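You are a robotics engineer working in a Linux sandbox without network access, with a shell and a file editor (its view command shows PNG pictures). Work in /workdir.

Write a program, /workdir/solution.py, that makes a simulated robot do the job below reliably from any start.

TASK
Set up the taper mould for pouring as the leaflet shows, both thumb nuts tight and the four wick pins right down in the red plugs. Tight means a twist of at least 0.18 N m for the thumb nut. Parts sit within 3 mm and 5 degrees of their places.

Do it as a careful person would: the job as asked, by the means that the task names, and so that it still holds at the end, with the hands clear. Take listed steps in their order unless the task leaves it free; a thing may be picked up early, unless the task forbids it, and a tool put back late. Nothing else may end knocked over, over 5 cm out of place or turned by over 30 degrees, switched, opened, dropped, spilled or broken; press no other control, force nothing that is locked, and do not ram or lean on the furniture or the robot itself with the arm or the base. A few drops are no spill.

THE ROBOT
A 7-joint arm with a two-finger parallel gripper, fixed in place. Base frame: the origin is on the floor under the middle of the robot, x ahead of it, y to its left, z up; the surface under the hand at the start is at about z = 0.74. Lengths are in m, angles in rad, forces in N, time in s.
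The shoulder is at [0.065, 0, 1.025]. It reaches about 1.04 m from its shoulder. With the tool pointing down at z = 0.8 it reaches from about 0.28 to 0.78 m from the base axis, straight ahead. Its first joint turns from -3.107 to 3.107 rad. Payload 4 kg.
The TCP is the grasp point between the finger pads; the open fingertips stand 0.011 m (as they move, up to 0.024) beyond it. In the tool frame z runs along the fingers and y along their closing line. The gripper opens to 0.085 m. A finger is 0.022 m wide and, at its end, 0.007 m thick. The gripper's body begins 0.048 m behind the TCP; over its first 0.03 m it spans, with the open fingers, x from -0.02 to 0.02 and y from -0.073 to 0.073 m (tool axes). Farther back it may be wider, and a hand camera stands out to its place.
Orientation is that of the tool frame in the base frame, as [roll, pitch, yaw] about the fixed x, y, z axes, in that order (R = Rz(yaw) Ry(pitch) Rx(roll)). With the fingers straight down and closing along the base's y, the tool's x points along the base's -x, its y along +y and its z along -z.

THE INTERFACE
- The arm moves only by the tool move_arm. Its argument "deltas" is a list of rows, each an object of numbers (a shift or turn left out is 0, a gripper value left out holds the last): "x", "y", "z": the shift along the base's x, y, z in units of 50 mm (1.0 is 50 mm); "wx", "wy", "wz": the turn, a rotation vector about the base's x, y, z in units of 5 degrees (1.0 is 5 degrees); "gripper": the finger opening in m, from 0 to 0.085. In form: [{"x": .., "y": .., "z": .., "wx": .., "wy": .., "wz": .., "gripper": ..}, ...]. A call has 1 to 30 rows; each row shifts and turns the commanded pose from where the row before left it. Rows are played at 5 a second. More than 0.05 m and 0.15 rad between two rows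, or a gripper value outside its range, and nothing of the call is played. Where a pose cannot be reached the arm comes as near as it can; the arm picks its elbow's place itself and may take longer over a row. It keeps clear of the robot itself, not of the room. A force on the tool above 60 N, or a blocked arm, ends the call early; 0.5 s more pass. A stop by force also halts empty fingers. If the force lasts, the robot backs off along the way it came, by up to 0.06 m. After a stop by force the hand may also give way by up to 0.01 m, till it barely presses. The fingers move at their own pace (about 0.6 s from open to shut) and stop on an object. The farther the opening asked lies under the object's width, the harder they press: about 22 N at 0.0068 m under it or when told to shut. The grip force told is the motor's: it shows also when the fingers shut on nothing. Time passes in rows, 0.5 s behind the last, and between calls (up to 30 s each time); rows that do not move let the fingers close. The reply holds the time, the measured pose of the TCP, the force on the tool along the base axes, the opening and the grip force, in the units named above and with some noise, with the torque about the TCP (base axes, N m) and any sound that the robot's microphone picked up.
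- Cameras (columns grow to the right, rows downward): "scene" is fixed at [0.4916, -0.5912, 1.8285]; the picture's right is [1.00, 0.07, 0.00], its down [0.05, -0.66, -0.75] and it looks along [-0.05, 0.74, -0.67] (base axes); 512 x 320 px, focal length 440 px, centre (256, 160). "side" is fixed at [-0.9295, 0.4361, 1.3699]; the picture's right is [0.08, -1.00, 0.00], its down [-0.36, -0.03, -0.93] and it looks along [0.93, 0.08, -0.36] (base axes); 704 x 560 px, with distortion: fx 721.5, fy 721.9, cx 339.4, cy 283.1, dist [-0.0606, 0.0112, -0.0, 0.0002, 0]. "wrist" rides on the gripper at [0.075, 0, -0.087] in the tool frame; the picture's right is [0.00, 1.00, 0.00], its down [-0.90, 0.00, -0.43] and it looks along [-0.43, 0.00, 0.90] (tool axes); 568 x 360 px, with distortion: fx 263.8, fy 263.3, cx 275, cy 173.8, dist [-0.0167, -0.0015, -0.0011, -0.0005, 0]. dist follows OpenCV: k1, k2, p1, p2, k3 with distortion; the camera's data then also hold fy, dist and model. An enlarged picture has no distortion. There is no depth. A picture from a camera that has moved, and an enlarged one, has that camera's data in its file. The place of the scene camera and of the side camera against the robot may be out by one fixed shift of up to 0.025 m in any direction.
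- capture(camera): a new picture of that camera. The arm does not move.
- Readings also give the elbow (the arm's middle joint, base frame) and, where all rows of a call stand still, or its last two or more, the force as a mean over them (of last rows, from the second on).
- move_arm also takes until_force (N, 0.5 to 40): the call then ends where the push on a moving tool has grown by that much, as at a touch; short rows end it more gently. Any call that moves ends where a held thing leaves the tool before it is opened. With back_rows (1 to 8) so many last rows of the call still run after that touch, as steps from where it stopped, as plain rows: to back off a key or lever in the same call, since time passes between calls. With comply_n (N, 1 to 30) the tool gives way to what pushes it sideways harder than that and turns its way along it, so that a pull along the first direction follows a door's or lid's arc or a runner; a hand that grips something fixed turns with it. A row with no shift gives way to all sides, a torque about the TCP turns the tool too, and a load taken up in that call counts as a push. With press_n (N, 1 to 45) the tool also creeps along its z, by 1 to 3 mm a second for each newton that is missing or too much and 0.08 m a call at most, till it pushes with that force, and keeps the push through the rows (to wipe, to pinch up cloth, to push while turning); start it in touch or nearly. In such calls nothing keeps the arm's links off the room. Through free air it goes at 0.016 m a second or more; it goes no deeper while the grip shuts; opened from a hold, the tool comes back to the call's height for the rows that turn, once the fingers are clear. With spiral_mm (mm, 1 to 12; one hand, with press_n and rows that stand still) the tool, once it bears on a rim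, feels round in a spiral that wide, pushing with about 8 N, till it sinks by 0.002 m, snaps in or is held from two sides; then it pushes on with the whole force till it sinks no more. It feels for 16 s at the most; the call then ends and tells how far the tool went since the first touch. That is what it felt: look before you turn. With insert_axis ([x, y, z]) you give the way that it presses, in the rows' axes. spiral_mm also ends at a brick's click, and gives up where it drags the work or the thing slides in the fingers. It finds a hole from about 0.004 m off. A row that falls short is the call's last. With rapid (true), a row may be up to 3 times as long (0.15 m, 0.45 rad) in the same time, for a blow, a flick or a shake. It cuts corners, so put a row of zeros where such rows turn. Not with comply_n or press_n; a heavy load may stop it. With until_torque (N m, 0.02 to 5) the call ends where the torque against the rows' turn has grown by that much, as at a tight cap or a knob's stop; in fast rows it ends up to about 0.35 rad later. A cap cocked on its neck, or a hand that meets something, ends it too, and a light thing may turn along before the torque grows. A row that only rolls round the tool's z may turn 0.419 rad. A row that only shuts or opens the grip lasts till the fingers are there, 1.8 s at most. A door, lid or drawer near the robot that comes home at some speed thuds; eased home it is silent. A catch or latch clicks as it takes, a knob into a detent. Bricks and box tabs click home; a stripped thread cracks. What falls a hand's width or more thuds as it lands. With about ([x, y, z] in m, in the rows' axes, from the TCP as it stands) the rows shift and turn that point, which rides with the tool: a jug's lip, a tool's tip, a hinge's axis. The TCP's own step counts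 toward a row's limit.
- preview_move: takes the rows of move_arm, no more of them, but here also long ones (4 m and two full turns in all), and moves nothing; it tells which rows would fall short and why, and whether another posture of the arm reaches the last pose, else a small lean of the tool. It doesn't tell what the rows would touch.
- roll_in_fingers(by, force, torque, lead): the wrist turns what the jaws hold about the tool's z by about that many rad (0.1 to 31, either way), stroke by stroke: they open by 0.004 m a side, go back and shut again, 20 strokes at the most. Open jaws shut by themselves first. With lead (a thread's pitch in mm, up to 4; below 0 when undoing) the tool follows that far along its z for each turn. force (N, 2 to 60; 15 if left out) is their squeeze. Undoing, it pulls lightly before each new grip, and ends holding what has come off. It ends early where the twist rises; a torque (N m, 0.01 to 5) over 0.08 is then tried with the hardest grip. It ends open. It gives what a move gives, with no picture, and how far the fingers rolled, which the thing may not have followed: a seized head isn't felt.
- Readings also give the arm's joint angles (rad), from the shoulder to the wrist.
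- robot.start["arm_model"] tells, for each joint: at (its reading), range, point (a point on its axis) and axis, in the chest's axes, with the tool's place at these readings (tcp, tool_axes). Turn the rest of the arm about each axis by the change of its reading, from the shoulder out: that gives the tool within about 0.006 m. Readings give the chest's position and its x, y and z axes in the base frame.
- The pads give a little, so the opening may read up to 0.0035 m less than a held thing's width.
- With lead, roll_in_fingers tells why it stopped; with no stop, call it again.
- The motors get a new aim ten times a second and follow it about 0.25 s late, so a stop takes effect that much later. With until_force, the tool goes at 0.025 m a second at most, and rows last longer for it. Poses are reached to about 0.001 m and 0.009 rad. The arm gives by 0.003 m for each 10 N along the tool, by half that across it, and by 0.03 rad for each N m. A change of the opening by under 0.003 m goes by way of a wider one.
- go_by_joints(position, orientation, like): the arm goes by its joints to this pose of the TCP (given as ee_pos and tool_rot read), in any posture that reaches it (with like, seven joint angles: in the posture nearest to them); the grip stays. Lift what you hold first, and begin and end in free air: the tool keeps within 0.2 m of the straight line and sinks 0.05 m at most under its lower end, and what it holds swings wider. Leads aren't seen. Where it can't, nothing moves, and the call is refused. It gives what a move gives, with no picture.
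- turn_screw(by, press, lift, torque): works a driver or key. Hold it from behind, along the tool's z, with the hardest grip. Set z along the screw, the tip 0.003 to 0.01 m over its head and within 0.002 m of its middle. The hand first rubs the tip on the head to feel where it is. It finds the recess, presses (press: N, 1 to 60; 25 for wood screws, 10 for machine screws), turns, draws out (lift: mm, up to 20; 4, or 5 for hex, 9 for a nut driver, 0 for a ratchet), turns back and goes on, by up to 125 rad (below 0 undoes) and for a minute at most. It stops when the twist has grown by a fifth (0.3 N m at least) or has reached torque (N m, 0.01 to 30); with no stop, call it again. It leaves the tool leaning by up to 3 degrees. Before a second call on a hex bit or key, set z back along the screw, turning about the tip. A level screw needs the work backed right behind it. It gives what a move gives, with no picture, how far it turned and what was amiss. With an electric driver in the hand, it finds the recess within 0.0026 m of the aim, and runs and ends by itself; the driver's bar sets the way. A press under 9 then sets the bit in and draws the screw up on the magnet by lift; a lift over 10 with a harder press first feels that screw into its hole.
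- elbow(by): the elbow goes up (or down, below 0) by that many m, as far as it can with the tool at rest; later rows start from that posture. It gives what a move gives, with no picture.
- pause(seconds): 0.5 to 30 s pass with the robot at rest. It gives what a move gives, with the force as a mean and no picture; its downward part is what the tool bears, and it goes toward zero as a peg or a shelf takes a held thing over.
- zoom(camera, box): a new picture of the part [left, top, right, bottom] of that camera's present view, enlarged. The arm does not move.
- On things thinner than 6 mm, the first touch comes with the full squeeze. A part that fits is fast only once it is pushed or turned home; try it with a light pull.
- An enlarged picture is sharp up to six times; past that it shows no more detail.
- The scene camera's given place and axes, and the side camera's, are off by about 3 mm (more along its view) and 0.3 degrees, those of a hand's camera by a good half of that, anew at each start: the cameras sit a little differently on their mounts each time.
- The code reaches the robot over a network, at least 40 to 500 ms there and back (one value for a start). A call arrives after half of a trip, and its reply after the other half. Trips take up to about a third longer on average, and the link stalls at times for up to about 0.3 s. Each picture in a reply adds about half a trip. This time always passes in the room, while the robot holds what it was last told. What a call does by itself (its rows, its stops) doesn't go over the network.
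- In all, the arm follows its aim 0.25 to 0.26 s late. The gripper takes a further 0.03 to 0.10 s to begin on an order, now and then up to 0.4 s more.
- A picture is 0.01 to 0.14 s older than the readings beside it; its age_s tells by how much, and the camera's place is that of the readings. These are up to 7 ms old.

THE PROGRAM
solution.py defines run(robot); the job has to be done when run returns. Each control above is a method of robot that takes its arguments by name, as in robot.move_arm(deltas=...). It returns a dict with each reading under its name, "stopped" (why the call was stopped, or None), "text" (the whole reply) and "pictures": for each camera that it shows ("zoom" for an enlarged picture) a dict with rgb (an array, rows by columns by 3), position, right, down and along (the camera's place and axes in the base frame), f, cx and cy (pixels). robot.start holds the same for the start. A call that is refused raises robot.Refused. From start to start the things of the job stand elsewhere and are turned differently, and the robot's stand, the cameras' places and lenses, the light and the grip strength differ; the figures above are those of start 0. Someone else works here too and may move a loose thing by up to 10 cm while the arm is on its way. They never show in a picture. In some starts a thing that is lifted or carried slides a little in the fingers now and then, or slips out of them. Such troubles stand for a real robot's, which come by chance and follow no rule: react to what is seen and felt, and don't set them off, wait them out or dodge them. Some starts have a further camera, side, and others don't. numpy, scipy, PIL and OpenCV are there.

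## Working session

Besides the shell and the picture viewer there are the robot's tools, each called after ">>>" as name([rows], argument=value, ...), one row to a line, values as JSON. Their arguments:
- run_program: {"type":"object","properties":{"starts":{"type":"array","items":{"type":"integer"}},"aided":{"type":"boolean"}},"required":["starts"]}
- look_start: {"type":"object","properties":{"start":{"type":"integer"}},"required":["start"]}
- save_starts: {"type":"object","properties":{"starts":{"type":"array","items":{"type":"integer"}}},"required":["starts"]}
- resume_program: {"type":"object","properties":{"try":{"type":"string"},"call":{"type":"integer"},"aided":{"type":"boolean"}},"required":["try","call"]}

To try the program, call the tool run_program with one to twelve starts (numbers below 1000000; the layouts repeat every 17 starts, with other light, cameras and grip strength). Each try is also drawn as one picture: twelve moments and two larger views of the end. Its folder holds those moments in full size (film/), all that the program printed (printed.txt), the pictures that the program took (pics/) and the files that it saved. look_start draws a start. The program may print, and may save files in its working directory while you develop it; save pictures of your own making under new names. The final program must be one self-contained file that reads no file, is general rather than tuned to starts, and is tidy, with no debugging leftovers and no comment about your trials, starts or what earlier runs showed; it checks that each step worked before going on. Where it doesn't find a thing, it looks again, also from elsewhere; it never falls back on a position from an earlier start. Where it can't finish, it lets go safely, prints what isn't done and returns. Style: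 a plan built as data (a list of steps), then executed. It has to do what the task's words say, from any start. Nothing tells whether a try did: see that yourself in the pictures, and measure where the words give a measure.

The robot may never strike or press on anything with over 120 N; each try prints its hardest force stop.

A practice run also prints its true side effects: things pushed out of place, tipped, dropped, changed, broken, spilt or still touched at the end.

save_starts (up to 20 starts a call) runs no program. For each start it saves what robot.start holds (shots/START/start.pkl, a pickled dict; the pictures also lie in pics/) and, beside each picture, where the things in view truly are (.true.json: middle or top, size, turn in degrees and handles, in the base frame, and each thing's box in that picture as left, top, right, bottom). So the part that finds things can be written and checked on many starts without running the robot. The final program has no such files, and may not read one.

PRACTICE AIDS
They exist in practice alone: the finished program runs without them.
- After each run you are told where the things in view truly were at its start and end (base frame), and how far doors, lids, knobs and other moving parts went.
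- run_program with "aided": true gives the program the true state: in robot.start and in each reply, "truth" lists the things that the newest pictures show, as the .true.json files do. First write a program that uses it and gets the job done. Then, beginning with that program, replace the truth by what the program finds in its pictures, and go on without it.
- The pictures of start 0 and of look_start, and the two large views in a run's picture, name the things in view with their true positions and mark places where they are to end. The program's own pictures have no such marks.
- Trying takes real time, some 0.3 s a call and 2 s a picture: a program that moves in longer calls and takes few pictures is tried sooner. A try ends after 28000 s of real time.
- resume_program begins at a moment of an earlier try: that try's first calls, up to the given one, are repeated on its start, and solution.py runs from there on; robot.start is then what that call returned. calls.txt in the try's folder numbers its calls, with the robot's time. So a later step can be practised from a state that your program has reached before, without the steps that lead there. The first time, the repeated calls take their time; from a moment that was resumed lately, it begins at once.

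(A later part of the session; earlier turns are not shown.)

```bash
cd /workdir; cat src/d_finder.py src/e_arm.py
```

```text
# ---------------------------------------------------------------------------------------------------
# Finding things: patches of colour on level planes give guesses, which the edge models then test
# ---------------------------------------------------------------------------------------------------

WOOD = np.array([0.38, 0.42])

# Colours by log(red / green), log(green / blue) and log brightness against the bench's wood.
COLOURS = {
    "wood": lambda warm, yellow, light: (abs(warm - 0.4) < 0.2) & (abs(yellow - 0.42) < 0.2),
    "foreign": lambda *tint: ~COLOURS["wood"](*tint),
    "red": lambda warm, yellow, light: (warm > 0.7) & (yellow < 0.45),
    "green": lambda warm, yellow, light: (warm < -0.25) & (yellow > 0.1),
    "blue": lambda warm, yellow, light: (warm < -0.08) & (yellow < -0.17),
    "gold": lambda warm, yellow, light: (yellow - 0.5 * warm > 0.5) & (warm > 0.05),
    "white": lambda warm, yellow, light: (abs(warm) < 0.2) & (abs(yellow) < 0.17) & (light > -0.5),
    "black": lambda warm, yellow, light: light < -0.95,
    "beech": lambda warm, yellow, light: (abs(warm - 0.11) < 0.11) & (abs(yellow - 0.33) < 0.17),
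}

# A thing shows as a patch of colour at a height in mm. The patch may be a ring with a `wall`, or the rim
# of a mass that is at least `bulk` wide. `rests` are the poses that the thing may have over its patch;
# a fallen pin has none, as its shank shows how it lies.
Sign = namedtuple("Sign", "colour height patch rests spread wall bulk", defaults=(math.inf, 0))


def resting(height, about=X, degrees=0, at=(0, 0, 0), turns=1):
    """The poses of a part that is turned over by some degrees, with a point of it at a height in mm."""
    rotations = [turn(2 * math.pi * k / turns * Z) @ turn(degrees * DEG * about) for k in range(turns)]
    return [pose((height * Z - rotation @ at) * MM, rotation) for rotation in rotations]


RACK_FLOOR = 6.5
FLAT, LOOSE = leeway(8, 1.5, 1, 4), leeway(8, 10, 12, 20)
SIGNS = {
    LEAFLET: [Sign("foreign", 10, block(215, 20, 1), resting(25, X, 60, (0, 29, 0), 2), leeway(50, 2, 1, 3),
                   bulk=0.11)],
    BASE: [Sign("blue", 15, block(135, 40, 1), [pose(x * MM * X) for x in both(15, 30, 45)], FLAT)],
    HEAD: [Sign("green", 18, block(132, 24, 1), resting(0) + resting(24, X, 180), leeway(8, 4, 3, 4)),
           Sign("green", 35, block(132, 14, 1), resting(24, X, 90, (0, 0, 12), 2), leeway(8, 4, 3, 4))],
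    GUIDE: [Sign("white", 17, block(132, 10, 1), resting(12) + resting(0), leeway(8, 5, 4, 4))],
    PLUG: [Sign("red", 14, drum(15, 1), resting(0) + resting(24, X, 180), FLAT),
           Sign("red", 16, drum(15, 1), resting(14.4, Y, 90, (0, 0, 10), 8), leeway(5, 2, 6, 25))],
    NUT: [Sign("gold", 12, drum(13, 1), resting(0) + resting(14, X, 180), FLAT),
          Sign("gold", 16, drum(12, 1), resting(13, Y, 90, (0, 0, 9), 8), leeway(5, 2, 3, 25))],
    TUBE: [Sign("white", top, drum(13.2, 1), resting(top - 90), leeway(6, 4, 1, 1), 3.4 * MM) for top in (90, 100)]
    + [Sign("white", 25, block(42, 10, 1), resting(13, Y, 90, (0, 0, 45)) + resting(35, Y, 60, (0, 0, 45), 2), LOOSE)],
    PIN: [Sign("black", 132, drum(7, 1), resting(RACK_FLOOR), leeway(6, 2, 1, 1)),
          Sign("black", 7, drum(8, 1), None, leeway(4, 3, 3, 3))],
}

# The heights in mm of what a fallen thing may lie on: the bench, things on it, and the top of the mould.
FLOORS = (*range(0, 43, 6), 118, 126, 134, 142, 154)


def tints(view):
    return view.log[..., 0] - view.log[..., 1], view.log[..., 1] - view.log[..., 2], view.log.max(-1)


def within(polygon, point):
    """How far inside a level polygon a point lies."""
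    return cv2.pointPolygonTest(polygon, (float(point[0]), float(point[1])), True)


def apart(kind, place, middles):
    return all(norm(carry(place, kind.middle) - middle) > 0.85 * kind.width for middle in middles)


def along_shank(knob, views):
    """The pose of a pin with its knob at a point, turned to where the pictures show a thin line."""
    length = PIN.middle[2]
    ways = np.vstack([circle(180) * math.cos(slope) + math.sin(slope) * Z for slope in np.arange(-87, 45, 3) * DEG])
    ways = ways[knob[2] + length * ways[:, 2] > BENCH - 5 * MM]
    points = knob + ways[:, None] * np.linspace(0.2, 0.97, 12)[:, None] * length
    total, count = np.zeros((2, len(ways)))
    for view in views:
        aside = 3 * MM * unit(np.cross(ways[:, None], points - view.eye))
        left, middle, right = (sample(view.log, view.project(points + side * aside)) for side in (-1, 0, 1))
        ridge = norm([middle - left, middle - right], axis=-1).min(0) - norm(left - right, axis=-1) / 2
        shown = view.shows(points)
        total, count = total + (np.clip(ridge, 0, 0.3) * shown).sum(1), count + shown.sum(1)
    way = ways[(total / (count + 12)).argmax()]
    return pose(knob + length * way, turn(swing(Z, -way)))


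def up_to_tip(place, view):
    """A held pin's pose, swung about its knob till its tip is where a picture shows the shank to end; or None.

    Pose and view are in the tool frame, where the pin can swing about y alone.
    """
    knob = carry(place, PIN.middle)
    shank = place[:3, 3] - knob
    arc = np.stack([turn(angle * DEG * Y) @ shank for angle in np.arange(-14, 14, 0.15)])
    tips = knob + arc + np.arange(-5, 5.1, 0.25)[:, None, None] * MM * Y
    left, right, *inside = (sample(view.log, view.project(tips + aside * MM * Y)) for aside in (-2.6, 2.6, -0.8, 0, 0.8))
    ridge = norm([inside - left, inside - right], axis=-1).min(0).mean(0)
    plain = (norm(left - right, axis=-1) < 0.3) & view.frames(tips)
    scores = np.cumsum(plain * (np.minimum(ridge, 0.3) - 0.15), axis=1).max(0)
    end = scores.argmax()
    if scores[end] < 1:
        return None
    side = (plain * np.minimum(ridge, 1))[:, max(0, end - 40):end].sum(1).argmax()
    return turned(place, swing(shank, tips[side, end] - knob), knob)


class Chart:
    """Pictures laid out on level planes over a part of the bench. A `quorum` of them should show each place."""

    def __init__(self, views, centre, radius, bench=None, quorum=0.5):
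        self.views, self.bench, self.quorum = views, bench, quorum
        self.low, self.span = np.array(centre[:2]) - radius, 2 * radius
        colours = [np.stack(tints(view), -1)[::4, ::4].reshape(-1, 3) for view in views]
        woods = [each[COLOURS["wood"](*each.T)] for each in colours]
        usual = np.median(np.vstack(woods + [[*WOOD, 5.2]]), axis=0)
        self.casts = [(*usual[:2] - WOOD, np.median(wood[:, 2]) if len(wood) > 1000 else usual[2]) for wood in woods]

    def points(self, height, cell):
        steps = np.arange(round(self.span / cell)) * cell
        x, y = np.meshgrid(self.low[0] + steps, self.low[1] + steps)
        return np.stack([x, y, np.full_like(x, height)], -1)

    def share(self, colour, height, cell):
        """For each cell of a level plane, the share of the pictures that show a colour there."""
        count = round(self.span / cell)
        total, seen = np.zeros((2, count, count), np.float32)
        coarse = self.points(height, 6 * MM)
        square = np.float32([(0, 0), (1, 0), (0, 1), (1, 1)])
        for view, cast in zip(self.views, self.casts):
            shown = view.shows(coarse)
            if shown.any():
                mask = COLOURS[colour](*(tint - shift for tint, shift in zip(tints(view), cast))).astype(np.float32)
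                mask = cv2.GaussianBlur(mask, (0, 0), max(0.3, 0.4 * cell / view.pixel_size(coarse[shown][0])))
                cells = (view.on_level(square * 200, height)[:, :2] - self.low) / cell
                mapping = cv2.getPerspectiveTransform(square * 200, cells.astype(np.float32))
                weight = cv2.warpAffine(shown.astype(np.float32), np.eye(2, 3) * 6 * MM / cell, (count, count))
                total += cv2.warpPerspective(mask, mapping, (count, count)) * weight
                seen += weight
        return total / np.maximum(seen, self.quorum)

    def bench_under(self, point):
        """The outline of the bench that a point stands on."""
        points = self.points(BENCH, 5 * MM)[..., :2]
        labels, _ = ndimage.label(ndimage.binary_opening(self.share("wood", BENCH, 5 * MM) > 0.6, iterations=3))
        near = labels[(norm(points - point[:2], axis=-1) < 0.2) & (labels > 0)]
        return cv2.convexHull(points[np.isin(labels, near)].astype(np.float32))

    def fixtures(self):
        """Points on the beech racks and rests: the wide ones stand high, the slim ones low."""
        cell = 4 * MM
        points, beech = self.points(BENCH, cell), self.share("beech", BENCH + 15 * MM, cell) > 0.6
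        beech = ndimage.binary_opening(beech) & (ndimage.uniform_filter(self.share("wood", BENCH, cell), 40) > 0.3)
        wide = ndimage.binary_opening(ndimage.binary_closing(beech, iterations=3), np.ones((6, 6)))
        return np.vstack([points[beech] + 10 * MM * Z] + [points[wide] + height * MM * Z for height in (23, 36)])

    def clearings(self):
        """Points on the bench with bare wood round them."""
        cell = 5 * MM
        points, bare = self.points(BENCH, cell), self.share("wood", BENCH, cell) > 0.6
        room = ndimage.distance_transform_edt(bare) * cell
        return [point for point in points[::4, ::4][room[::4, ::4] > 0.02] if within(self.bench, point) > 0.02]

    def patches(self, sign, floor, taken):
        """The scores and frames of the places on a floor where a sign's patch shows, away from some points."""
        length, width, _ = sign.patch.half
        cell = np.clip(min(width / 3, sign.wall / 2.5), 1.3 * MM, 5 * MM)
        share = self.share(sign.colour, BENCH + (floor + sign.height) * MM, cell)
        if sign.bulk:
            core = ndimage.distance_transform_edt(ndimage.uniform_filter(share, 5) > 0.3) * cell > sign.bulk / 2
            share *= ndimage.distance_transform_edt(~core) * cell < 0.7 * sign.bulk
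        margin = np.clip(width / 2, 3 * MM, 8 * MM)
        steps = np.arange(-math.ceil((length + margin) / cell), math.ceil((length + margin) / cell) + 1) * cell
        grid = np.stack([*np.meshgrid(steps, steps), np.zeros((len(steps),) * 2)], -1)
        angles = [0.0] if sign.patch.round else np.arange(0, math.pi, min(10 * DEG, 0.6 * width / length))
        best, heading = np.zeros((2, *share.shape), np.float32)
        for angle in angles:
            depth = distance([sign.patch._replace(half=np.array([length, width, 1]))], grid @ turn(angle * Z))
            inside = (depth < 0) & (depth > -sign.wall)
            around = ~inside & (depth < margin)
            score = cv2.filter2D(share, -1, inside / inside.sum() - around / around.sum())
            heading[score > best] = angle
            best = np.maximum(best, score)
        peaks = np.argwhere((best > 0.3) & (best == ndimage.maximum_filter(best, round(2 * width / cell) + 1)))
        found = []
        for peak in sorted(map(tuple, peaks), key=lambda peak: -best[peak]):
            spot = self.low + np.array(peak[::-1]) * cell
            if (self.bench is None or within(self.bench, spot) > 0) and all(norm(spot - t[:2]) > width for t in taken):
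                found.append((best[peak], pose((*spot, BENCH + floor * MM), turn(heading[peak] * Z))))
        return found

    def guesses(self, sign, frame):
        if sign.rests is None:
            return [along_shank(carry(frame, sign.height * MM * Z), self.views)]
        return [frame @ rest for rest in sign.rests]

    def find(self, kind, wanted, taken=(), floors=(0,)):
        """Poses with their agreements, the best first, for things of a kind that are not at the taken points."""
        trials, found = [], []
        for floor, sign in itertools.product(floors, SIGNS[kind]):
            for _, frame in self.patches(sign, floor, taken)[:wanted + 3]:
                reach = 2 * sign.spread[0] / 3 + 2 * MM
                fits = [fit(kind, guess, self.views, sign.spread, reach) for guess in self.guesses(sign, frame)]
                trials.append(max(fits, key=lambda trial: trial[1] + 0.1 * (lean(trial[0]) < 10 * DEG)))
            found = []
            for place, quality in sorted(trials, key=lambda trial: -trial[1]):
                if apart(kind, place, [*taken, *(carry(other, kind.middle) for other, _ in found)]):
                    found.append((place, quality))
            if sum(quality > 0.7 for _, quality in found) >= wanted:
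                break
        return found

    def examine(self, kind, guess, likely):
        """The best `likely` pose, with its agreement, for a thing near a guess that may lie anyhow and on anything."""
        def starts():
            yield [guess]
            for sign in SIGNS[kind]:
                patches = [patch for floor in FLOORS for patch in self.patches(sign, floor, ())[:1]]
                for _, frame in sorted(patches, key=lambda patch: -patch[0])[:2]:
                    yield self.guesses(sign, frame)

        best = (None, 0.0)
        for guesses in starts():
            place, quality = best_fit(kind, guesses, self.views, LOOSE, 9 * MM)
            tipped = [turned(place, angle * DEG * axis, carry(place, kind.middle))
                      for angle in (0, 12, 30) for axis in circle(4 if angle else 1) @ place[:3, :3].T]
            for place, quality in (place, quality), best_fit(kind, tipped, self.views, LOOSE, 7 * MM, 0.8):
                shown = sum(visible(kind, place, view) > 0.4 for view in self.views)
                if quality > best[1] and shown >= 2 and likely(place):
                    best = (place, quality)
            if best[1] > 0.8:
                break
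        return best

# ---------------------------------------------------------------------------------------------------
# The arm and its hand
# ---------------------------------------------------------------------------------------------------

SHOULDER = np.array([0.06, 0, 1.025])
MAST = np.array([-0.12, 0])
UPPER_ARM, FOREARM, WRIST = 0.4208, 0.3143, 0.3095
LENS = pose((0.075, 0, -0.087), turn(-25.4 * DEG * Y) @ turn(90 * DEG * Z))
FULL_OPENING = 0.085


def fingertip(opening):
    """How far the fingertips stand beyond the TCP."""
    return math.sqrt(0.05715 ** 2 - (opening / 2 - 0.0051) ** 2) - 0.0325


@functools.lru_cache(maxsize=64)
def hand(opening):
    """The solids of the gripper and its camera, in the tool frame."""
    gap, tip = opening / 2 / MM, fingertip(opening) / MM
    solids = [block(20, 43, (-100, -48)), drum(38, (-170, -98)), drum(47, (-350, -170)),
              block((-54, -30), 18, (-121, -81)), block((30, 98), 22, (-128, -81)),
              block((30, 78), 43, (-162, -137)), block(18, max(68, gap + 31), (-100, -60))]
    for side in (-1, 1):
        solids += [block(11, (side * gap, side * (gap + 7)), (tip - 6, tip)),
                   block(11, (side * gap, side * (gap + 14)), (tip - 43, tip - 6)),
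                   block(18, (side * gap, side * (gap + 31)), (tip - 62, tip - 41))]
    return solids


@functools.lru_cache(maxsize=64)
def hand_corners(opening):
    return skin(hand(opening), 0.05)


def pointing(heading, pitch=0.0):
    """The orientation with the fingers down, tipped by `pitch` toward the camera's heading."""
    return turn(heading * Z) @ turn(-pitch * Y) @ np.diag([-1.0, 1, -1])


def bearing(point):
    return math.atan2(point[1] - SHOULDER[1], point[0] - SHOULDER[0])


def joints(tool):
    """The joint angles for a pose with the elbow up; None if it is out of easy reach."""
    wrist = tool[:3, 3] - WRIST * tool[:3, 2]
    reach = wrist - SHOULDER
    span = norm(reach)
    if not 0.3 < span < UPPER_ARM + FOREARM - 0.012 or norm(wrist[:2] - MAST) < 0.3:
        return None
    elbow = math.acos((span ** 2 - UPPER_ARM ** 2 - FOREARM ** 2) / (2 * UPPER_ARM * FOREARM))
    shoulder = math.acos(reach[2] / span) - math.asin(FOREARM * math.sin(elbow) / span)
    last = (turn(bearing(wrist) * Z) @ turn((shoulder + elbow) * Y)).T @ tool[:3, :3] @ turn(math.pi * Z)
    bend = math.acos(np.clip(last[2, 2], -1, 1))
    angles = [bearing(wrist), shoulder, 0.0, elbow, -math.atan2(last[1, 2], last[0, 2]), bend,
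              -math.atan2(last[2, 1], -last[2, 0])]
    return angles if 0.15 < bend < 1.95 and abs(angles[4]) < 1.5 and abs(angles[6]) < 2.8 else None


def polar(tool):
    """A pose as bearing, radius, height, spin and tilt. Even steps in these never unwind the wrist."""
    angle = bearing(tool[:3, 3])
    rotation = turn(-angle * Z) @ tool[:3, :3]
    tilt = swing(-Z, rotation[:, 2])
    level = turn(-tilt) @ rotation
    return np.array([angle, norm((tool[:3, 3] - SHOULDER)[:2]), tool[2, 3],
                     math.atan2(level[1, 0], level[0, 0]), tilt[0], tilt[1]])


def from_polar(angle, radius, height, spin, tilt_x, tilt_y):
    around = turn(angle * Z)
    return pose(SHOULDER * (X + Y) + radius * around[:, 0] + height * Z,
                around @ turn([tilt_x, tilt_y, 0]) @ pointing(spin + math.pi))


def sweep(start, end, step=0.04):
    """Poses on an arc round the shoulder."""
    a, b = polar(start), polar(end)
    change = b - a
    length = norm([change[0] * max(a[1], b[1]), change[1], change[2]])
    count = math.ceil(max(length / step, (abs(change[0]) + norm(change[3:])) / 0.13, 1))
    return [from_polar(*(a + change * (k + 1) / count)) for k in range(count)]


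def between(start, end, share):
    moved = turned(start, turn_between(start, end) * share, start[:3, 3])
    return shifted(moved, (end[:3, 3] - start[:3, 3]) * share)


def line(start, end, step=0.04):
    """Poses on a straight line."""
    count = math.ceil(max(norm(end[:3, 3] - start[:3, 3]) / step, norm(turn_between(start, end)) / 0.13, 1))
    return [between(start, end, (k + 1) / count) for k in range(count)]


class Arm:
    """Moves the robot and takes pictures with the hand camera."""

    def __init__(self, robot):
        self.robot = robot
        self.mount = np.eye(4)
        self.note(robot.start)
        start = robot.start["pictures"]["wrist"]
        self.focal, self.centre = start["f"], np.array([start["cx"], start["cy"]])
        self.size = np.array(start["rgb"].shape[1::-1])

    def note(self, reply, aim=None):
        """Keeps a reply's readings; returns whether the call ran to its end.

        Rows count from the commanded pose, which is reckoned halfway between the aim and the reading.
        """
        self.reply, self.width = reply, reply["gripper_width"]
        self.tool = self.aim = pose(reply["ee_pos"], Rotation.from_euler("xyz", reply["tool_rot"]).as_matrix())
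        if aim is not None and not reply["stopped"] and self.near(aim, 2.5 * MM):
            self.aim = between(aim, self.tool, 0.5)
        return not reply["stopped"]

    def follow(self, poses, opening=None, **options):
        """Moves through some poses; tells if it came to their end."""
        while poses:
            poses = line(self.aim, poses[0], 0.048) + poses[1:]
            part, poses, rows = poses[:29], poses[29:], []
            for start, end in zip([self.aim] + part, part):
                values = [*(end[:3, 3] - start[:3, 3]) / 0.05, *turn_between(start, end) / (5 * DEG)]
                rows.append(dict(zip(("x", "y", "z", "wx", "wy", "wz"), map(float, values))))
            if opening is not None:
                rows[0]["gripper"] = float(opening)
            ran = self.note(self.robot.move_arm(deltas=rows + [{}], **options), part[-1])
            if not ran or not self.near(part[-1], 0.015):
                return False
        return True

    def go(self, tool, step=0.04, **options):
        return self.follow(line(self.tool, tool, step), **options)

    def shift(self, vector, step=0.04, **options):
        return self.go(shifted(self.tool, vector), step, **options)

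    def miss(self, tool, points=((0, 0, 0),)):
        """How far some points that ride with the tool are from where a pose would have them."""
        return carry(tool, points) - carry(self.tool, points)

    def near(self, tool, tolerance):
        return norm(self.miss(tool, np.eye(3) * 0.05), axis=1).max() < tolerance

    def settle(self, tool, tolerance, points=((0, 0, 0),)):
        """Corrects the pose, all but its height, till the points are within a tolerance."""
        for _ in range(4):
            if norm(self.miss(tool, points)[:, :2], axis=1).max() < tolerance:
                break
            self.go(shifted(tool, (self.tool[2, 3] - tool[2, 3]) * Z), 0.01, until_force=6)

    def grip(self, opening):
        self.note(self.robot.move_arm(deltas=[{"gripper": float(opening)}, {}]), self.aim)

    def feel_in(self):
        """Presses down and feels round for the way in."""
        self.note(self.robot.move_arm(deltas=[{}] * 5, press_n=12, spiral_mm=2.5, insert_axis=[0, 0, -1]))

    def roll(self, turns, twist):
        """Screws a nut on by so many turns or till it takes a twist; tells if it took that."""
        made, tight = 0, False
        for _ in range(6):
            if made < turns - 0.1 and not tight:
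                angle = min(31, 2 * math.pi * (turns - made))
                self.note(self.robot.roll_in_fingers(by=angle, force=15, torque=twist, lead=PITCH / MM))
                made += abs(self.reply["fingers rolled"]) / (2 * math.pi)
                tight = "torque asked for" in (self.reply["stopped"] or "")
        return tight

    def tangled(self):
        angles = self.reply["joint angles"]
        return abs(angles[2]) > 0.6 or abs(wrap(angles[0] - bearing(self.tool[:3, 3]))) > 0.8 or abs(angles[6]) > 2.6

    def untangle(self):
        """In free air, points the tool down and brings the elbow over the line from the shoulder to the wrist."""
        angles = self.reply["joint angles"]
        angle, radius, height, *_ = polar(self.tool)
        tools = [from_polar(angle, out, height, spin, 0, 0) for out in (radius, 0.45) for spin in both(1.2, 2.2)]
        for tool in sorted(filter(joints, tools), key=lambda tool: abs(joints(tool)[6] - angles[6])):
            orientation = Rotation.from_matrix(tool[:3, :3]).as_euler("xyz")
            try:
                self.note(self.robot.go_by_joints(position=tool[:3, 3].tolist(), orientation=orientation.tolist(),
                                                  like=joints(tool)))
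                return
            except self.robot.Refused:
                continue

    def picture(self, box):
        """A picture of a part of the camera's view, given in shares of its width and height."""
        pixels = [float(edge) for edge in np.multiply(box, np.tile(self.size, 2))]
        view = View(self.robot.zoom(camera="wrist", box=pixels)["pictures"]["zoom"])
        view.camera = view.camera @ self.mount
        view.screens = [(self.tool, hand(self.width + 2 * MM))]
        return view

    def picture_of(self, points, margin=0.15):
        """A picture enlarged on some points, as far as the camera sees them."""
        local = carry(inverse(self.tool @ LENS), points)
        shares = np.clip((self.centre + self.focal * local[:, :2] / np.maximum(local[:, 2:], 0.01)) / self.size, 0, 1)
        low, high = shares.min(0), shares.max(0)
        half = np.clip((0.5 + margin) * (high - low).max(), 1 / 12, 0.499)
        middle = np.clip((low + high) / 2, half + 1e-4, 1 - half - 1e-4)
        return self.picture([*(middle - half), *(middle + half)])
```

```bash
cd /workdir; cat src/f_planner.py src/g_scene.py
```

```text
# ---------------------------------------------------------------------------------------------------
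# Choosing grips and ways
# ---------------------------------------------------------------------------------------------------

Hold = namedtuple("Hold", "tool width cost square")
Stance = namedtuple("Stance", "cost tool opening")
NO_STANCE = Stance(math.inf, None, None)
FLOOR, OVERHEAD = BENCH + 1.8 * MM, BENCH + 0.175


def holds(kind, face, xs, zs, angles, width=None, site=np.eye(4), lever=1.0):
    """Ways to hold a part, as tool poses in its frame.

    The fingers close along the site's y on a `face` (half its length and its span of heights) and come
    down at one of the angles, with their tips at one of xs and zs. An off-centre grip costs 1 per `lever`.
    """
    width = width or kind.width
    half, low, high = face
    core = np.array([(x, 0, z) for x in np.arange(-half, half + 1, 2) for z in np.arange(low + 0.5, high)]) * MM
    result = []
    for angle, x, z in itertools.product(angles, xs, zs):
        rotation = pointing(0, angle * DEG)
        tip = pose((x * MM, 0, z * MM), rotation)
        local = carry(inverse(tip), core)
        touched = core[(np.abs(local[:, 0]) < 9.5 * MM) & (local[:, 2] < 0) & (local[:, 2] > -30 * MM), 2]
        tool = site @ shifted(tip, -fingertip(width) * rotation[:, 2])
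        if len(touched) > 3 and min(distance(hand(width + 8 * MM), carry(inverse(tool), kind.skin)).min(),
                                    distance(kind.solids, carry(tool, hand_corners(width + 8 * MM))).min()) > 0.8 * MM:
            contact = min(1, np.ptp(touched) / (min(high - low - 1, 20) * MM))
            offset = norm((site @ tip)[:2, 3])
            result.append(Hold(tool, width, 2 * (1 - contact) + offset / lever, angle == 0 and offset < 1 * MM))
    return result


STEEP, SQUARE_ON, OVER = both(15, 30, 45, 60), both(75, 90)[1:], both(120, 135, 150)[1:]
HOLDS = {
    PLUG: holds(PLUG, (0, 0, 14), both(5), (4.5, 6, 7.7, 9.5, 11), STEEP + SQUARE_ON + OVER, lever=0.02),
    TUBE: holds(TUBE, (0, 0, 90), both(3, 6), (66, 74), STEEP, lever=0.02)
    + holds(TUBE, (0, 0, 90), both(3, 6), (45, 62, 78), SQUARE_ON, lever=0.02),
    HEAD: holds(HEAD, (130, 0, 24), both(15, 30), (5, 9, 13), both(15, 30, 45) + OVER, lever=0.015)
    + holds(HEAD, (20, 9, 24), both(5), (11, 13.5, 15.5, 17.5), both(15, 30, 40), 36 * MM,
            pose((0.114, 0, 0), turn(90 * DEG * Z)), lever=0.03),
    GUIDE: holds(GUIDE, (130, 0, 8), both(20, 40, 60, 80), (1.6, 3.5, 5), both(10, 20), lever=0.05),
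    NUT: holds(NUT, (0, 4, 14), both(5), (3.5, 5.5, 7.5, 10.5), STEEP + SQUARE_ON + OVER, lever=0.02),
    PIN: holds(PIN, (0, 115, 130), both(1.5, 3.5), (113, 116, 119, 122), STEEP + SQUARE_ON + OVER, lever=0.02),
}
KNURL, = holds(NUT, (0, 4, 14), [0], [5.5], [0])


def twins(kind, place):
    """The poses that leave a thing as it is. An upright pin is held along or across what it stands in."""
    places, count = [place], 4 if kind is PIN and lean(place) < DEG else 24 if kind.round else 2
    if kind.reversible:
        places.append(place @ pose(2 * kind.middle, turn(math.pi * X)))
    if kind.round:
        places = [each @ pose(rotation=turn(math.atan2(each[2, 1], each[2, 0]) * Z)) for each in places]
    return [each @ pose(rotation=turn(2 * math.pi * k / count * Z)) for each in places for k in range(count)]


def strain(downward):
    """The cost of a tilted tool, from the downward part of its direction."""
    tilt = np.arccos(np.clip(downward, -1, 1))
    return np.where(tilt < 63 * DEG, (tilt / (25 * DEG)) ** 2 + tilt, np.inf)


def lowest(tool, opening):
    return carry(tool, hand_corners(opening))[:, 2].min()


def clearance(frame, solids, points):
    """How near some points come to solids in a frame, up to 30 mm."""
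    local = carry(inverse(frame), points)
    low = np.min([solid.centre - solid.half for solid in solids], axis=0) - 0.03
    high = np.max([solid.centre + solid.half for solid in solids], axis=0) + 0.03
    return distance(solids, local[((local > low) & (local < high)).all(1)]).min(initial=0.03)


def stance(kind, place, hold, obstacles, rise, margins):
    """The best tool pose and opening for a hold on a part at a place, from where it must lift by `rise`."""
    best = NO_STANCE
    for twin in twins(kind, place):
        tool = twin @ hold.tool
        cost = strain(-tool[2, 2]) + 3 * abs(tool[2, 1])
        if cost >= best.cost or abs(tool[2, 1]) > 0.52:
            continue
        angles, floor = joints(tool), lowest(tool, hold.width)
        if floor < FLOOR or angles is None or joints(shifted(tool, rise * Z)) is None:
            continue
        cost += 0.04 * angles[6] ** 2
        if cost >= best.cost:
            continue
        lens, middle = carry(shifted(tool, 0.03 * Z), LENS[:3, 3]), tool[:3, 3] + 0.02 * tool[:3, 2]
        near = obstacles[obstacles[:, 2] > floor - 1 * MM]
        shares = np.clip((near - middle) @ (lens - middle) / norm(lens - middle) ** 2, 0.2, 1)
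        cost += 0.5 * (norm(near - middle - shares[:, None] * (lens - middle), axis=1).min(initial=1) < 0.012)
        for margin in margins:
            opening = hold.width + 2 * margin
            room = clearance(tool, hand(opening), near)
            total = cost + 3 * (1 - min(room, 0.012) / 0.012) ** 2 + 100 * (margins[0] - margin)
            if room > 1.5 * MM and total < best.cost and lowest(tool, opening) > FLOOR - 1 * MM:
                best = Stance(total, tool, opening)
    return best


Transfer = namedtuple("Transfer", "cost hold pick drop")
NO_TRANSFER = Transfer(math.inf, None, None, None)


def transfers(kind, start, ends, options, obstacles, rise=0.04):
    """For each of some ends, the best of some holds for taking a part there, to be lowered by `rise`."""
    directions = np.array([hold.tool[:3, 2] for hold in options])

    def least_strain(place):
        return strain(np.max([-directions @ twin[2, :3] for twin in twins(kind, place)], axis=0))

    def around(place):
        return obstacles[norm(obstacles[:, :2] - place[:2, 3], axis=1) < 0.45]

    here, picks = around(start), {}
    floors = least_strain(start) + [hold.cost for hold in options]
    for end in ends:
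        there, bounds, best = around(end), floors + least_strain(end), NO_TRANSFER
        for k in np.argsort(bounds, kind="stable"):
            if bounds[k] >= best.cost:
                break
            if k not in picks:
                picks[k] = stance(kind, start, options[k], here, 0.04, (9 * MM, 4.5 * MM))
            if options[k].cost + picks[k].cost < best.cost:
                drop = stance(kind, end, options[k], there, rise, (4 * MM,))
                move = Transfer(options[k].cost + picks[k].cost + drop.cost, options[k], picks[k], drop)
                best = min(best, move, key=lambda each: each.cost)
        yield best


def seating_holds(kind):
    """The holds that a part may be set in with: square ones, or for a pin any that keep its tip in view."""
    if kind is PIN:
        return [hold for hold in HOLDS[kind] if -0.01 < inverse(hold.tool)[0, 3] < 0.09 and hold.tool[2, 2] < -0.6]
    return [hold for hold in HOLDS[kind] if hold.square or kind is GUIDE]


def handy(kind, place, obstacles):
    """Whether a part at a place could be gripped for seating, or else be stood upright."""
    options = seating_holds(kind) if lean(place) < 10 * DEG else HOLDS[kind]
    upright = pose((*carry(place, kind.middle)[:2], BENCH), turn(math.atan2(-place[0, 1], place[1, 1]) * Z))
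    return next(transfers(kind, place, [upright], options, obstacles)).hold is not None


def fingertips_on(point, obstacles, slide=0 * Z):
    """The handiest pose with the shut fingertips on a point, from which they can slide some way; or None."""
    for pitch in np.arange(0, 50, 15) * DEG:
        tools = []
        for heading in np.arange(0, 360, 15) * DEG:
            rotation = pointing(heading, pitch)
            corners = hand_corners(0) @ rotation.T
            tool = pose(point - corners[corners[:, 2] < corners[:, 2].min() + 1 * MM].mean(0), rotation)
            stops = [shifted(tool, shift) for shift in (0, slide, 0.03 * Z)]
            if all(map(joints, stops)) and min(clearance(stop, hand(0), obstacles) for stop in stops) > 3 * MM:
                tools.append(tool)
        if tools:
            return min(tools, key=lambda tool: abs(joints(tool)[6]))
    return None


def facing(target, heading, pitch, away):
    """The tool pose from which the camera has a target in the clear part of its picture."""
    rotation = pointing(heading, pitch)
    return pose(target - away * rotation @ turn(-12 * DEG * Y) @ Z - rotation @ LENS[:3, 3], rotation)


def station(angle, radius, height):
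    """A tool pose for looking down on a slice of the bench."""
    return facing(from_polar(angle, radius, height, 0, 0, 0)[:3, 3], angle + 90 * DEG, -12 * DEG, 0)


def viewpoints(target, obstacles, count):
    """Tool poses in free air that show a target from above and from as different sides as can be reached."""
    tools = [facing(target, heading * DEG, pitch * DEG, away)
             for heading in range(0, 360, 30) for pitch in (-26, -10, 12, 32, 48) for away in (0.34, 0.44)]
    tools = [tool for tool in filter(joints, tools)
             if lowest(tool, 0) > OVERHEAD and clearance(tool, hand(FULL_OPENING), obstacles) > 0.025]
    if not tools:
        return []
    sights = np.array([carry(tool, LENS[:3, 3]) - target for tool in tools])
    costs = norm(sights, axis=1) + 0.02 * np.abs([joints(tool)[6] for tool in tools])
    chosen = [np.argmax(unit(sights)[:, 2] - costs)]
    while len(chosen) < min(count, len(tools)):
        spacing = np.min([norm(unit(sights) - unit(sights[k]), axis=1) for k in chosen], axis=0)
        chosen.append(np.argmax(spacing - costs))
    return sorted((tools[k] for k in set(chosen)), key=lambda tool: polar(tool)[3])


def lifted(tool, corners, height):
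    """The pose lifted till some corners on the tool are above a height."""
    return shifted(tool, max(0, height - carry(tool, corners)[:, 2].min()) * Z)


def raised(tool, corners, height):
    """The pose lifted above a height, and drawn in till it is in reach."""
    tool = lifted(tool, corners, height)
    for _ in range(60):
        if norm(tool[:3, 3] - WRIST * tool[:3, 2] - SHOULDER) < UPPER_ARM + FOREARM - 0.0121:
            break
        tool = shifted(tool, -0.005 * unit((tool[:3, 3] - SHOULDER) * (X + Y)))
    return tool


def way(start, end, solids, obstacles, step):
    """Poses that lead up from one pose, across over everything, and down to another."""
    corners, tall = skin(solids, 0.05), obstacles[obstacles[:, 2] > OVERHEAD - 0.01]
    best = (-math.inf, None)
    for height, radius in itertools.product(np.arange(OVERHEAD, 1.05, 0.03), (math.inf, 0.45)):
        stops = [raised(tool, corners, height) for tool in (start, end)]
        stops[1:1] = [from_polar(*np.minimum(polar(tool), [9, radius, 9, 9, 9, 9])) for tool in stops]
        across = [raised(tool, corners, height) for a, b in zip(stops, stops[1:]) for tool in sweep(a, b, step)]
        room = min(clearance(tool, solids, tall) for tool in across)
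        if room > best[0] + 1 * MM:
            best = (room, line(start, stops[0], step) + across + line(stops[-1], end, step))
        if room > 0.025:
            break
    return best[1]


# ---------------------------------------------------------------------------------------------------
# What is known of the bench
# ---------------------------------------------------------------------------------------------------


class Seat(namedtuple("Seat", "kind x entry foot home")):
    """Where a part goes along the base, in mm, and how high its foot stands: when it first meets what
    holds it, when it is let go, and when it is home."""

    @property
    def depth(self):
        return (self.entry - self.foot) * MM


PLUGS = [Seat(PLUG, x, 18, 12, 12) for x in SOCKETS]
TUBES = [Seat(TUBE, x, 36, 26, 26) for x in SOCKETS]
HEAD_SEAT, GUIDE_SEAT = Seat(HEAD, 0, 154, 110, 110), Seat(GUIDE, 0, 154, 134, 134)
NUTS = [Seat(NUT, x, 154, 147.5, 142) for x in STUDS]
PINS = [Seat(PIN, x, 142, 33, 26.5) for x in SOCKETS]
SEATS = [*PLUGS, *TUBES, HEAD_SEAT, GUIDE_SEAT, *NUTS, *PINS]

MOVABLE = (HEAD, GUIDE, PLUG, NUT, TUBE, PIN)
WORKSPACE = ((0.35, 0.2), 0.75)
LEAFLET_SCREEN = [block(218, (-6, 315), (-2, 14))]
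WALL = skin([block(900, (200, 200), (0, 600))], 0.025)
COLUMN = skin([drum(90, (740, 1100), 40)], 0.02)


@dataclass(eq=False)
class Thing:
    kind: Kind
    place: np.ndarray

    @property
    def middle(self):
        return carry(self.place, self.kind.middle)

    @property
    def corners(self):
        return carry(self.place, self.kind.corners)

    @property
    def skin(self):
        return carry(self.place, self.kind.skin)

    def gap(self, other):
        return distance(self.kind.solids, carry(inverse(self.place), other.skin)).min()


def level(place):
    return pose((*place[:2, 3], BENCH), turn(math.atan2(place[1, 0], place[0, 0]) * Z))


def locate(thing, views, reach):
    """Fits a thing anew, taking it as level, and as on the bench or in its rack, where it nearly is."""
    kind = thing.kind
    place, _ = fit(kind, thing.place, views, leeway(4, 2, 1.5, 3), reach)
    standing = max(abs(place[2, 2]), abs(thing.place[2, 2])) > math.cos(4 * DEG)
    if standing:
        place = turned(place, swing(place[:3, 2], np.sign(place[2, 2]) * Z), carry(place, kind.middle))
    gap = carry(place, kind.skin)[:, 2].min() - BENCH - (standing and kind is PIN) * RACK_FLOOR * MM
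    grounded = gap < 3.5 * MM
    spread = leeway(2, 0.01 if grounded else 1, 0.02 if standing else 0.3, 1)
    return fit(kind, shifted(place, -gap * grounded * Z), views, spread, 1.5 * MM)[0]


class Scene:
    """The base, the parts that sit in it, the parts that lie loose, and what else is in the way."""

    def __init__(self, base, views):
        self.base = Thing(BASE, base)
        self.seated, self.loose = {}, []
        self.outline = Chart(views, *WORKSPACE).bench_under(self.base.middle)
        leaflets = Chart(views, *WORKSPACE, self.outline).find(LEAFLET, 1)
        self.leaflet = next((place for place, quality in leaflets if quality > 0.55), None)
        self.fixtures, self.spots, self.shunned = np.zeros((0, 3)), [], []

    def chart(self, views, centre, radius):
        return Chart(self.screened(views), centre, radius, self.outline)

    def place_of(self, seat, foot):
        return self.base.place @ pose(np.array([seat.x, 0, foot]) * MM)

    def move_base(self, place):
        if place[:3, 0] @ self.base.place[:3, 0] < 0:
            place = place @ pose(rotation=turn(math.pi * Z))
        change = level(place) @ inverse(self.base.place)
        for thing in [self.base, *self.seated.values()]:
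            thing.place = change @ thing.place

    def things(self, *but):
        return [thing for thing in (self.base, *self.seated.values(), *self.loose) if thing not in but]

    def middles(self, kind):
        return [thing.middle for thing in self.things() if thing.kind is kind]

    def missing(self, kind):
        return kind.count - len(self.middles(kind))

    def obstacles(self, *but):
        """Points on everything that the hand must keep off."""
        points = [COLUMN, self.fixtures, *self.shunned] + [thing.skin for thing in self.things(*but)]
        if self.leaflet is not None:
            points += [carry(self.leaflet, LEAFLET.skin), carry(level(self.leaflet), WALL)]
        return np.vstack(points)

    def screened(self, views, thing=None):
        """The views with the leaflet, and what stands round a thing, marked as in the way."""
        screens = [(self.leaflet, LEAFLET_SCREEN)] if self.leaflet is not None else []
        if thing is not None:
            screens += [(other.place, other.kind.solids) for other in self.things(thing) if other.gap(thing) < 0.12]
        return [view.behind(screens) for view in views]

    def likely(self, thing):
        """Whether a further part could lie so: borne by something, and not inside anything."""
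        others = [*self.things(), *([Thing(LEAFLET, self.leaflet)] if self.leaflet is not None else [])]
        gaps = [min(thing.gap(other), other.gap(thing)) for other in others]
        borne = -8 * MM < thing.corners[:, 2].min() - BENCH < 0.045 or min(gaps[:len(self.things())]) < 8 * MM
        hollow = thing.kind is PIN or abs(thing.place[2, 2]) > 0.98
        return borne and (hollow or min(gaps) > -7 * MM) and apart(thing.kind, thing.place, self.middles(thing.kind))

    def confirm(self, views):
        """Drops the loose things that are not where the views should show them; tells if all were."""
        count = len(self.loose)
        for thing in list(self.loose):
            mine = self.screened(views, thing)
            if max(visible(thing.kind, thing.place, view) for view in mine) > 0.6:
                if fit(thing.kind, thing.place, mine, leeway(3, 2, 2, 2), 4 * MM)[1] < 0.35:
                    self.loose.remove(thing)
        return len(self.loose) == count

    def covered(self, seat):
        """Whether a part that comes later sits over a seat."""
        return any(abs(later.x - seat.x) * MM < max(later.kind.half_length, seat.kind.half_length)
                   for later in SEATS[SEATS.index(seat) + 1:] if later in self.seated)

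    def seat_part(self, seat, place):
        """Notes a part at a place as sitting in a seat, if it does; tells if it does."""
        local = inverse(self.base.place) @ place
        foot = carry(local, seat.kind.middle)[2] - seat.kind.middle[2]
        part = Thing(seat.kind, self.place_of(seat, np.clip(foot / MM, seat.home, seat.foot)))
        upright = lean(place) < 4 * DEG or seat.kind.reversible and lean(place) > 176 * DEG
        offset = carry(place, seat.kind.middle) - part.middle
        if upright and norm(offset[:2]) < 3 * MM and -5 * MM < offset[2] < 3 * MM:
            self.seated[seat] = part
        return seat in self.seated

    def check_seat(self, seat, views):
        """Notes, and tells, whether the views show a part sitting in a seat."""
        self.seated.pop(seat, None)
        places = [self.place_of(seat, foot) for foot in np.arange(seat.home, seat.foot + 2, 4)]
        views = self.screened(views, Thing(seat.kind, places[0]))
        place, quality = best_fit(seat.kind, places, views, leeway(1.5, 3, 2, 0.5), 3 * MM, 0.85)
        return quality > 0.5 and self.seat_part(seat, place)

    def add(self, thing):
        """Notes a part that was found, in a seat or loose."""
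        if not any(self.seat_part(seat, thing.place) for seat in SEATS
                   if seat.kind is thing.kind and seat not in self.seated):
            self.loose.append(thing)

    def strays(self, goal):
        """The loose parts that lie on the base, or where a part is to go."""
        def over_base(thing):
            points = carry(inverse(self.base.place), thing.skin) * (X + Y) + BASE.middle
            return distance(BASE.solids[:1], points).min() < -4 * MM

        return [thing for thing in self.loose if over_base(thing) or goal.gap(thing) < 0.012]

    def clearings(self, thing, rotation):
        """Poses on free parts of the bench for a part that rests in an orientation, the roomiest first."""
        kind = thing.kind
        corners = kind.skin @ rotation.T
        rest = pose(-(corners.min(0) + corners.max(0)) / 2 * (X + Y) - corners[:, 2].min() * Z, rotation)
        headings = [0] if kind.round and lean(rest) < 10 * DEG else np.arange(0, 360, 15) * DEG
        nearest, options = cKDTree(self.obstacles(thing)[:, :2]), []
        for spot in self.spots:
            if 0.3 < norm((spot - SHOULDER)[:2]) < 0.66:
                for heading in headings:
                    place = pose(spot, turn((heading + bearing(spot)) * Z)) @ rest
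                    corners = carry(place, kind.corners)
                    room = min(nearest.query(corners[:, :2])[0].min(), *(within(self.outline, c) for c in corners[::5]))
                    if room > 0.012:
                        options.append((min(room, 0.08) - 0.05 * norm(spot - thing.middle), place))
        ranked = [place for _, place in sorted(options, key=lambda option: -option[0])]
        return [ranked[k] for k in np.unique(np.geomspace(1, len(ranked) + 1, 30)[:-1].astype(int) - 1) if ranked]

    def way_out(self, thing):
        """The short drag that frees a part most and brings it into reach, or lays a bar flat again."""
        if not thing.kind.round and abs(thing.place[2, 1]) > 0.8:
            return -0.04 * unit(thing.place[:3, 2] * (X + Y))
        nearest = cKDTree(self.obstacles(thing))

        def gain(drag):
            room = np.mean([min(nearest.query(thing.skin + share * drag)[0].min(), 0.03) for share in (0.3, 0.6, 1)])
            middle = thing.middle + drag
            return room - 0.5 * max(0, norm((middle - SHOULDER)[:2]) - 0.62) + min(0.05, within(self.outline, middle))

        return max(0.04 * circle(12), key=gain)
```

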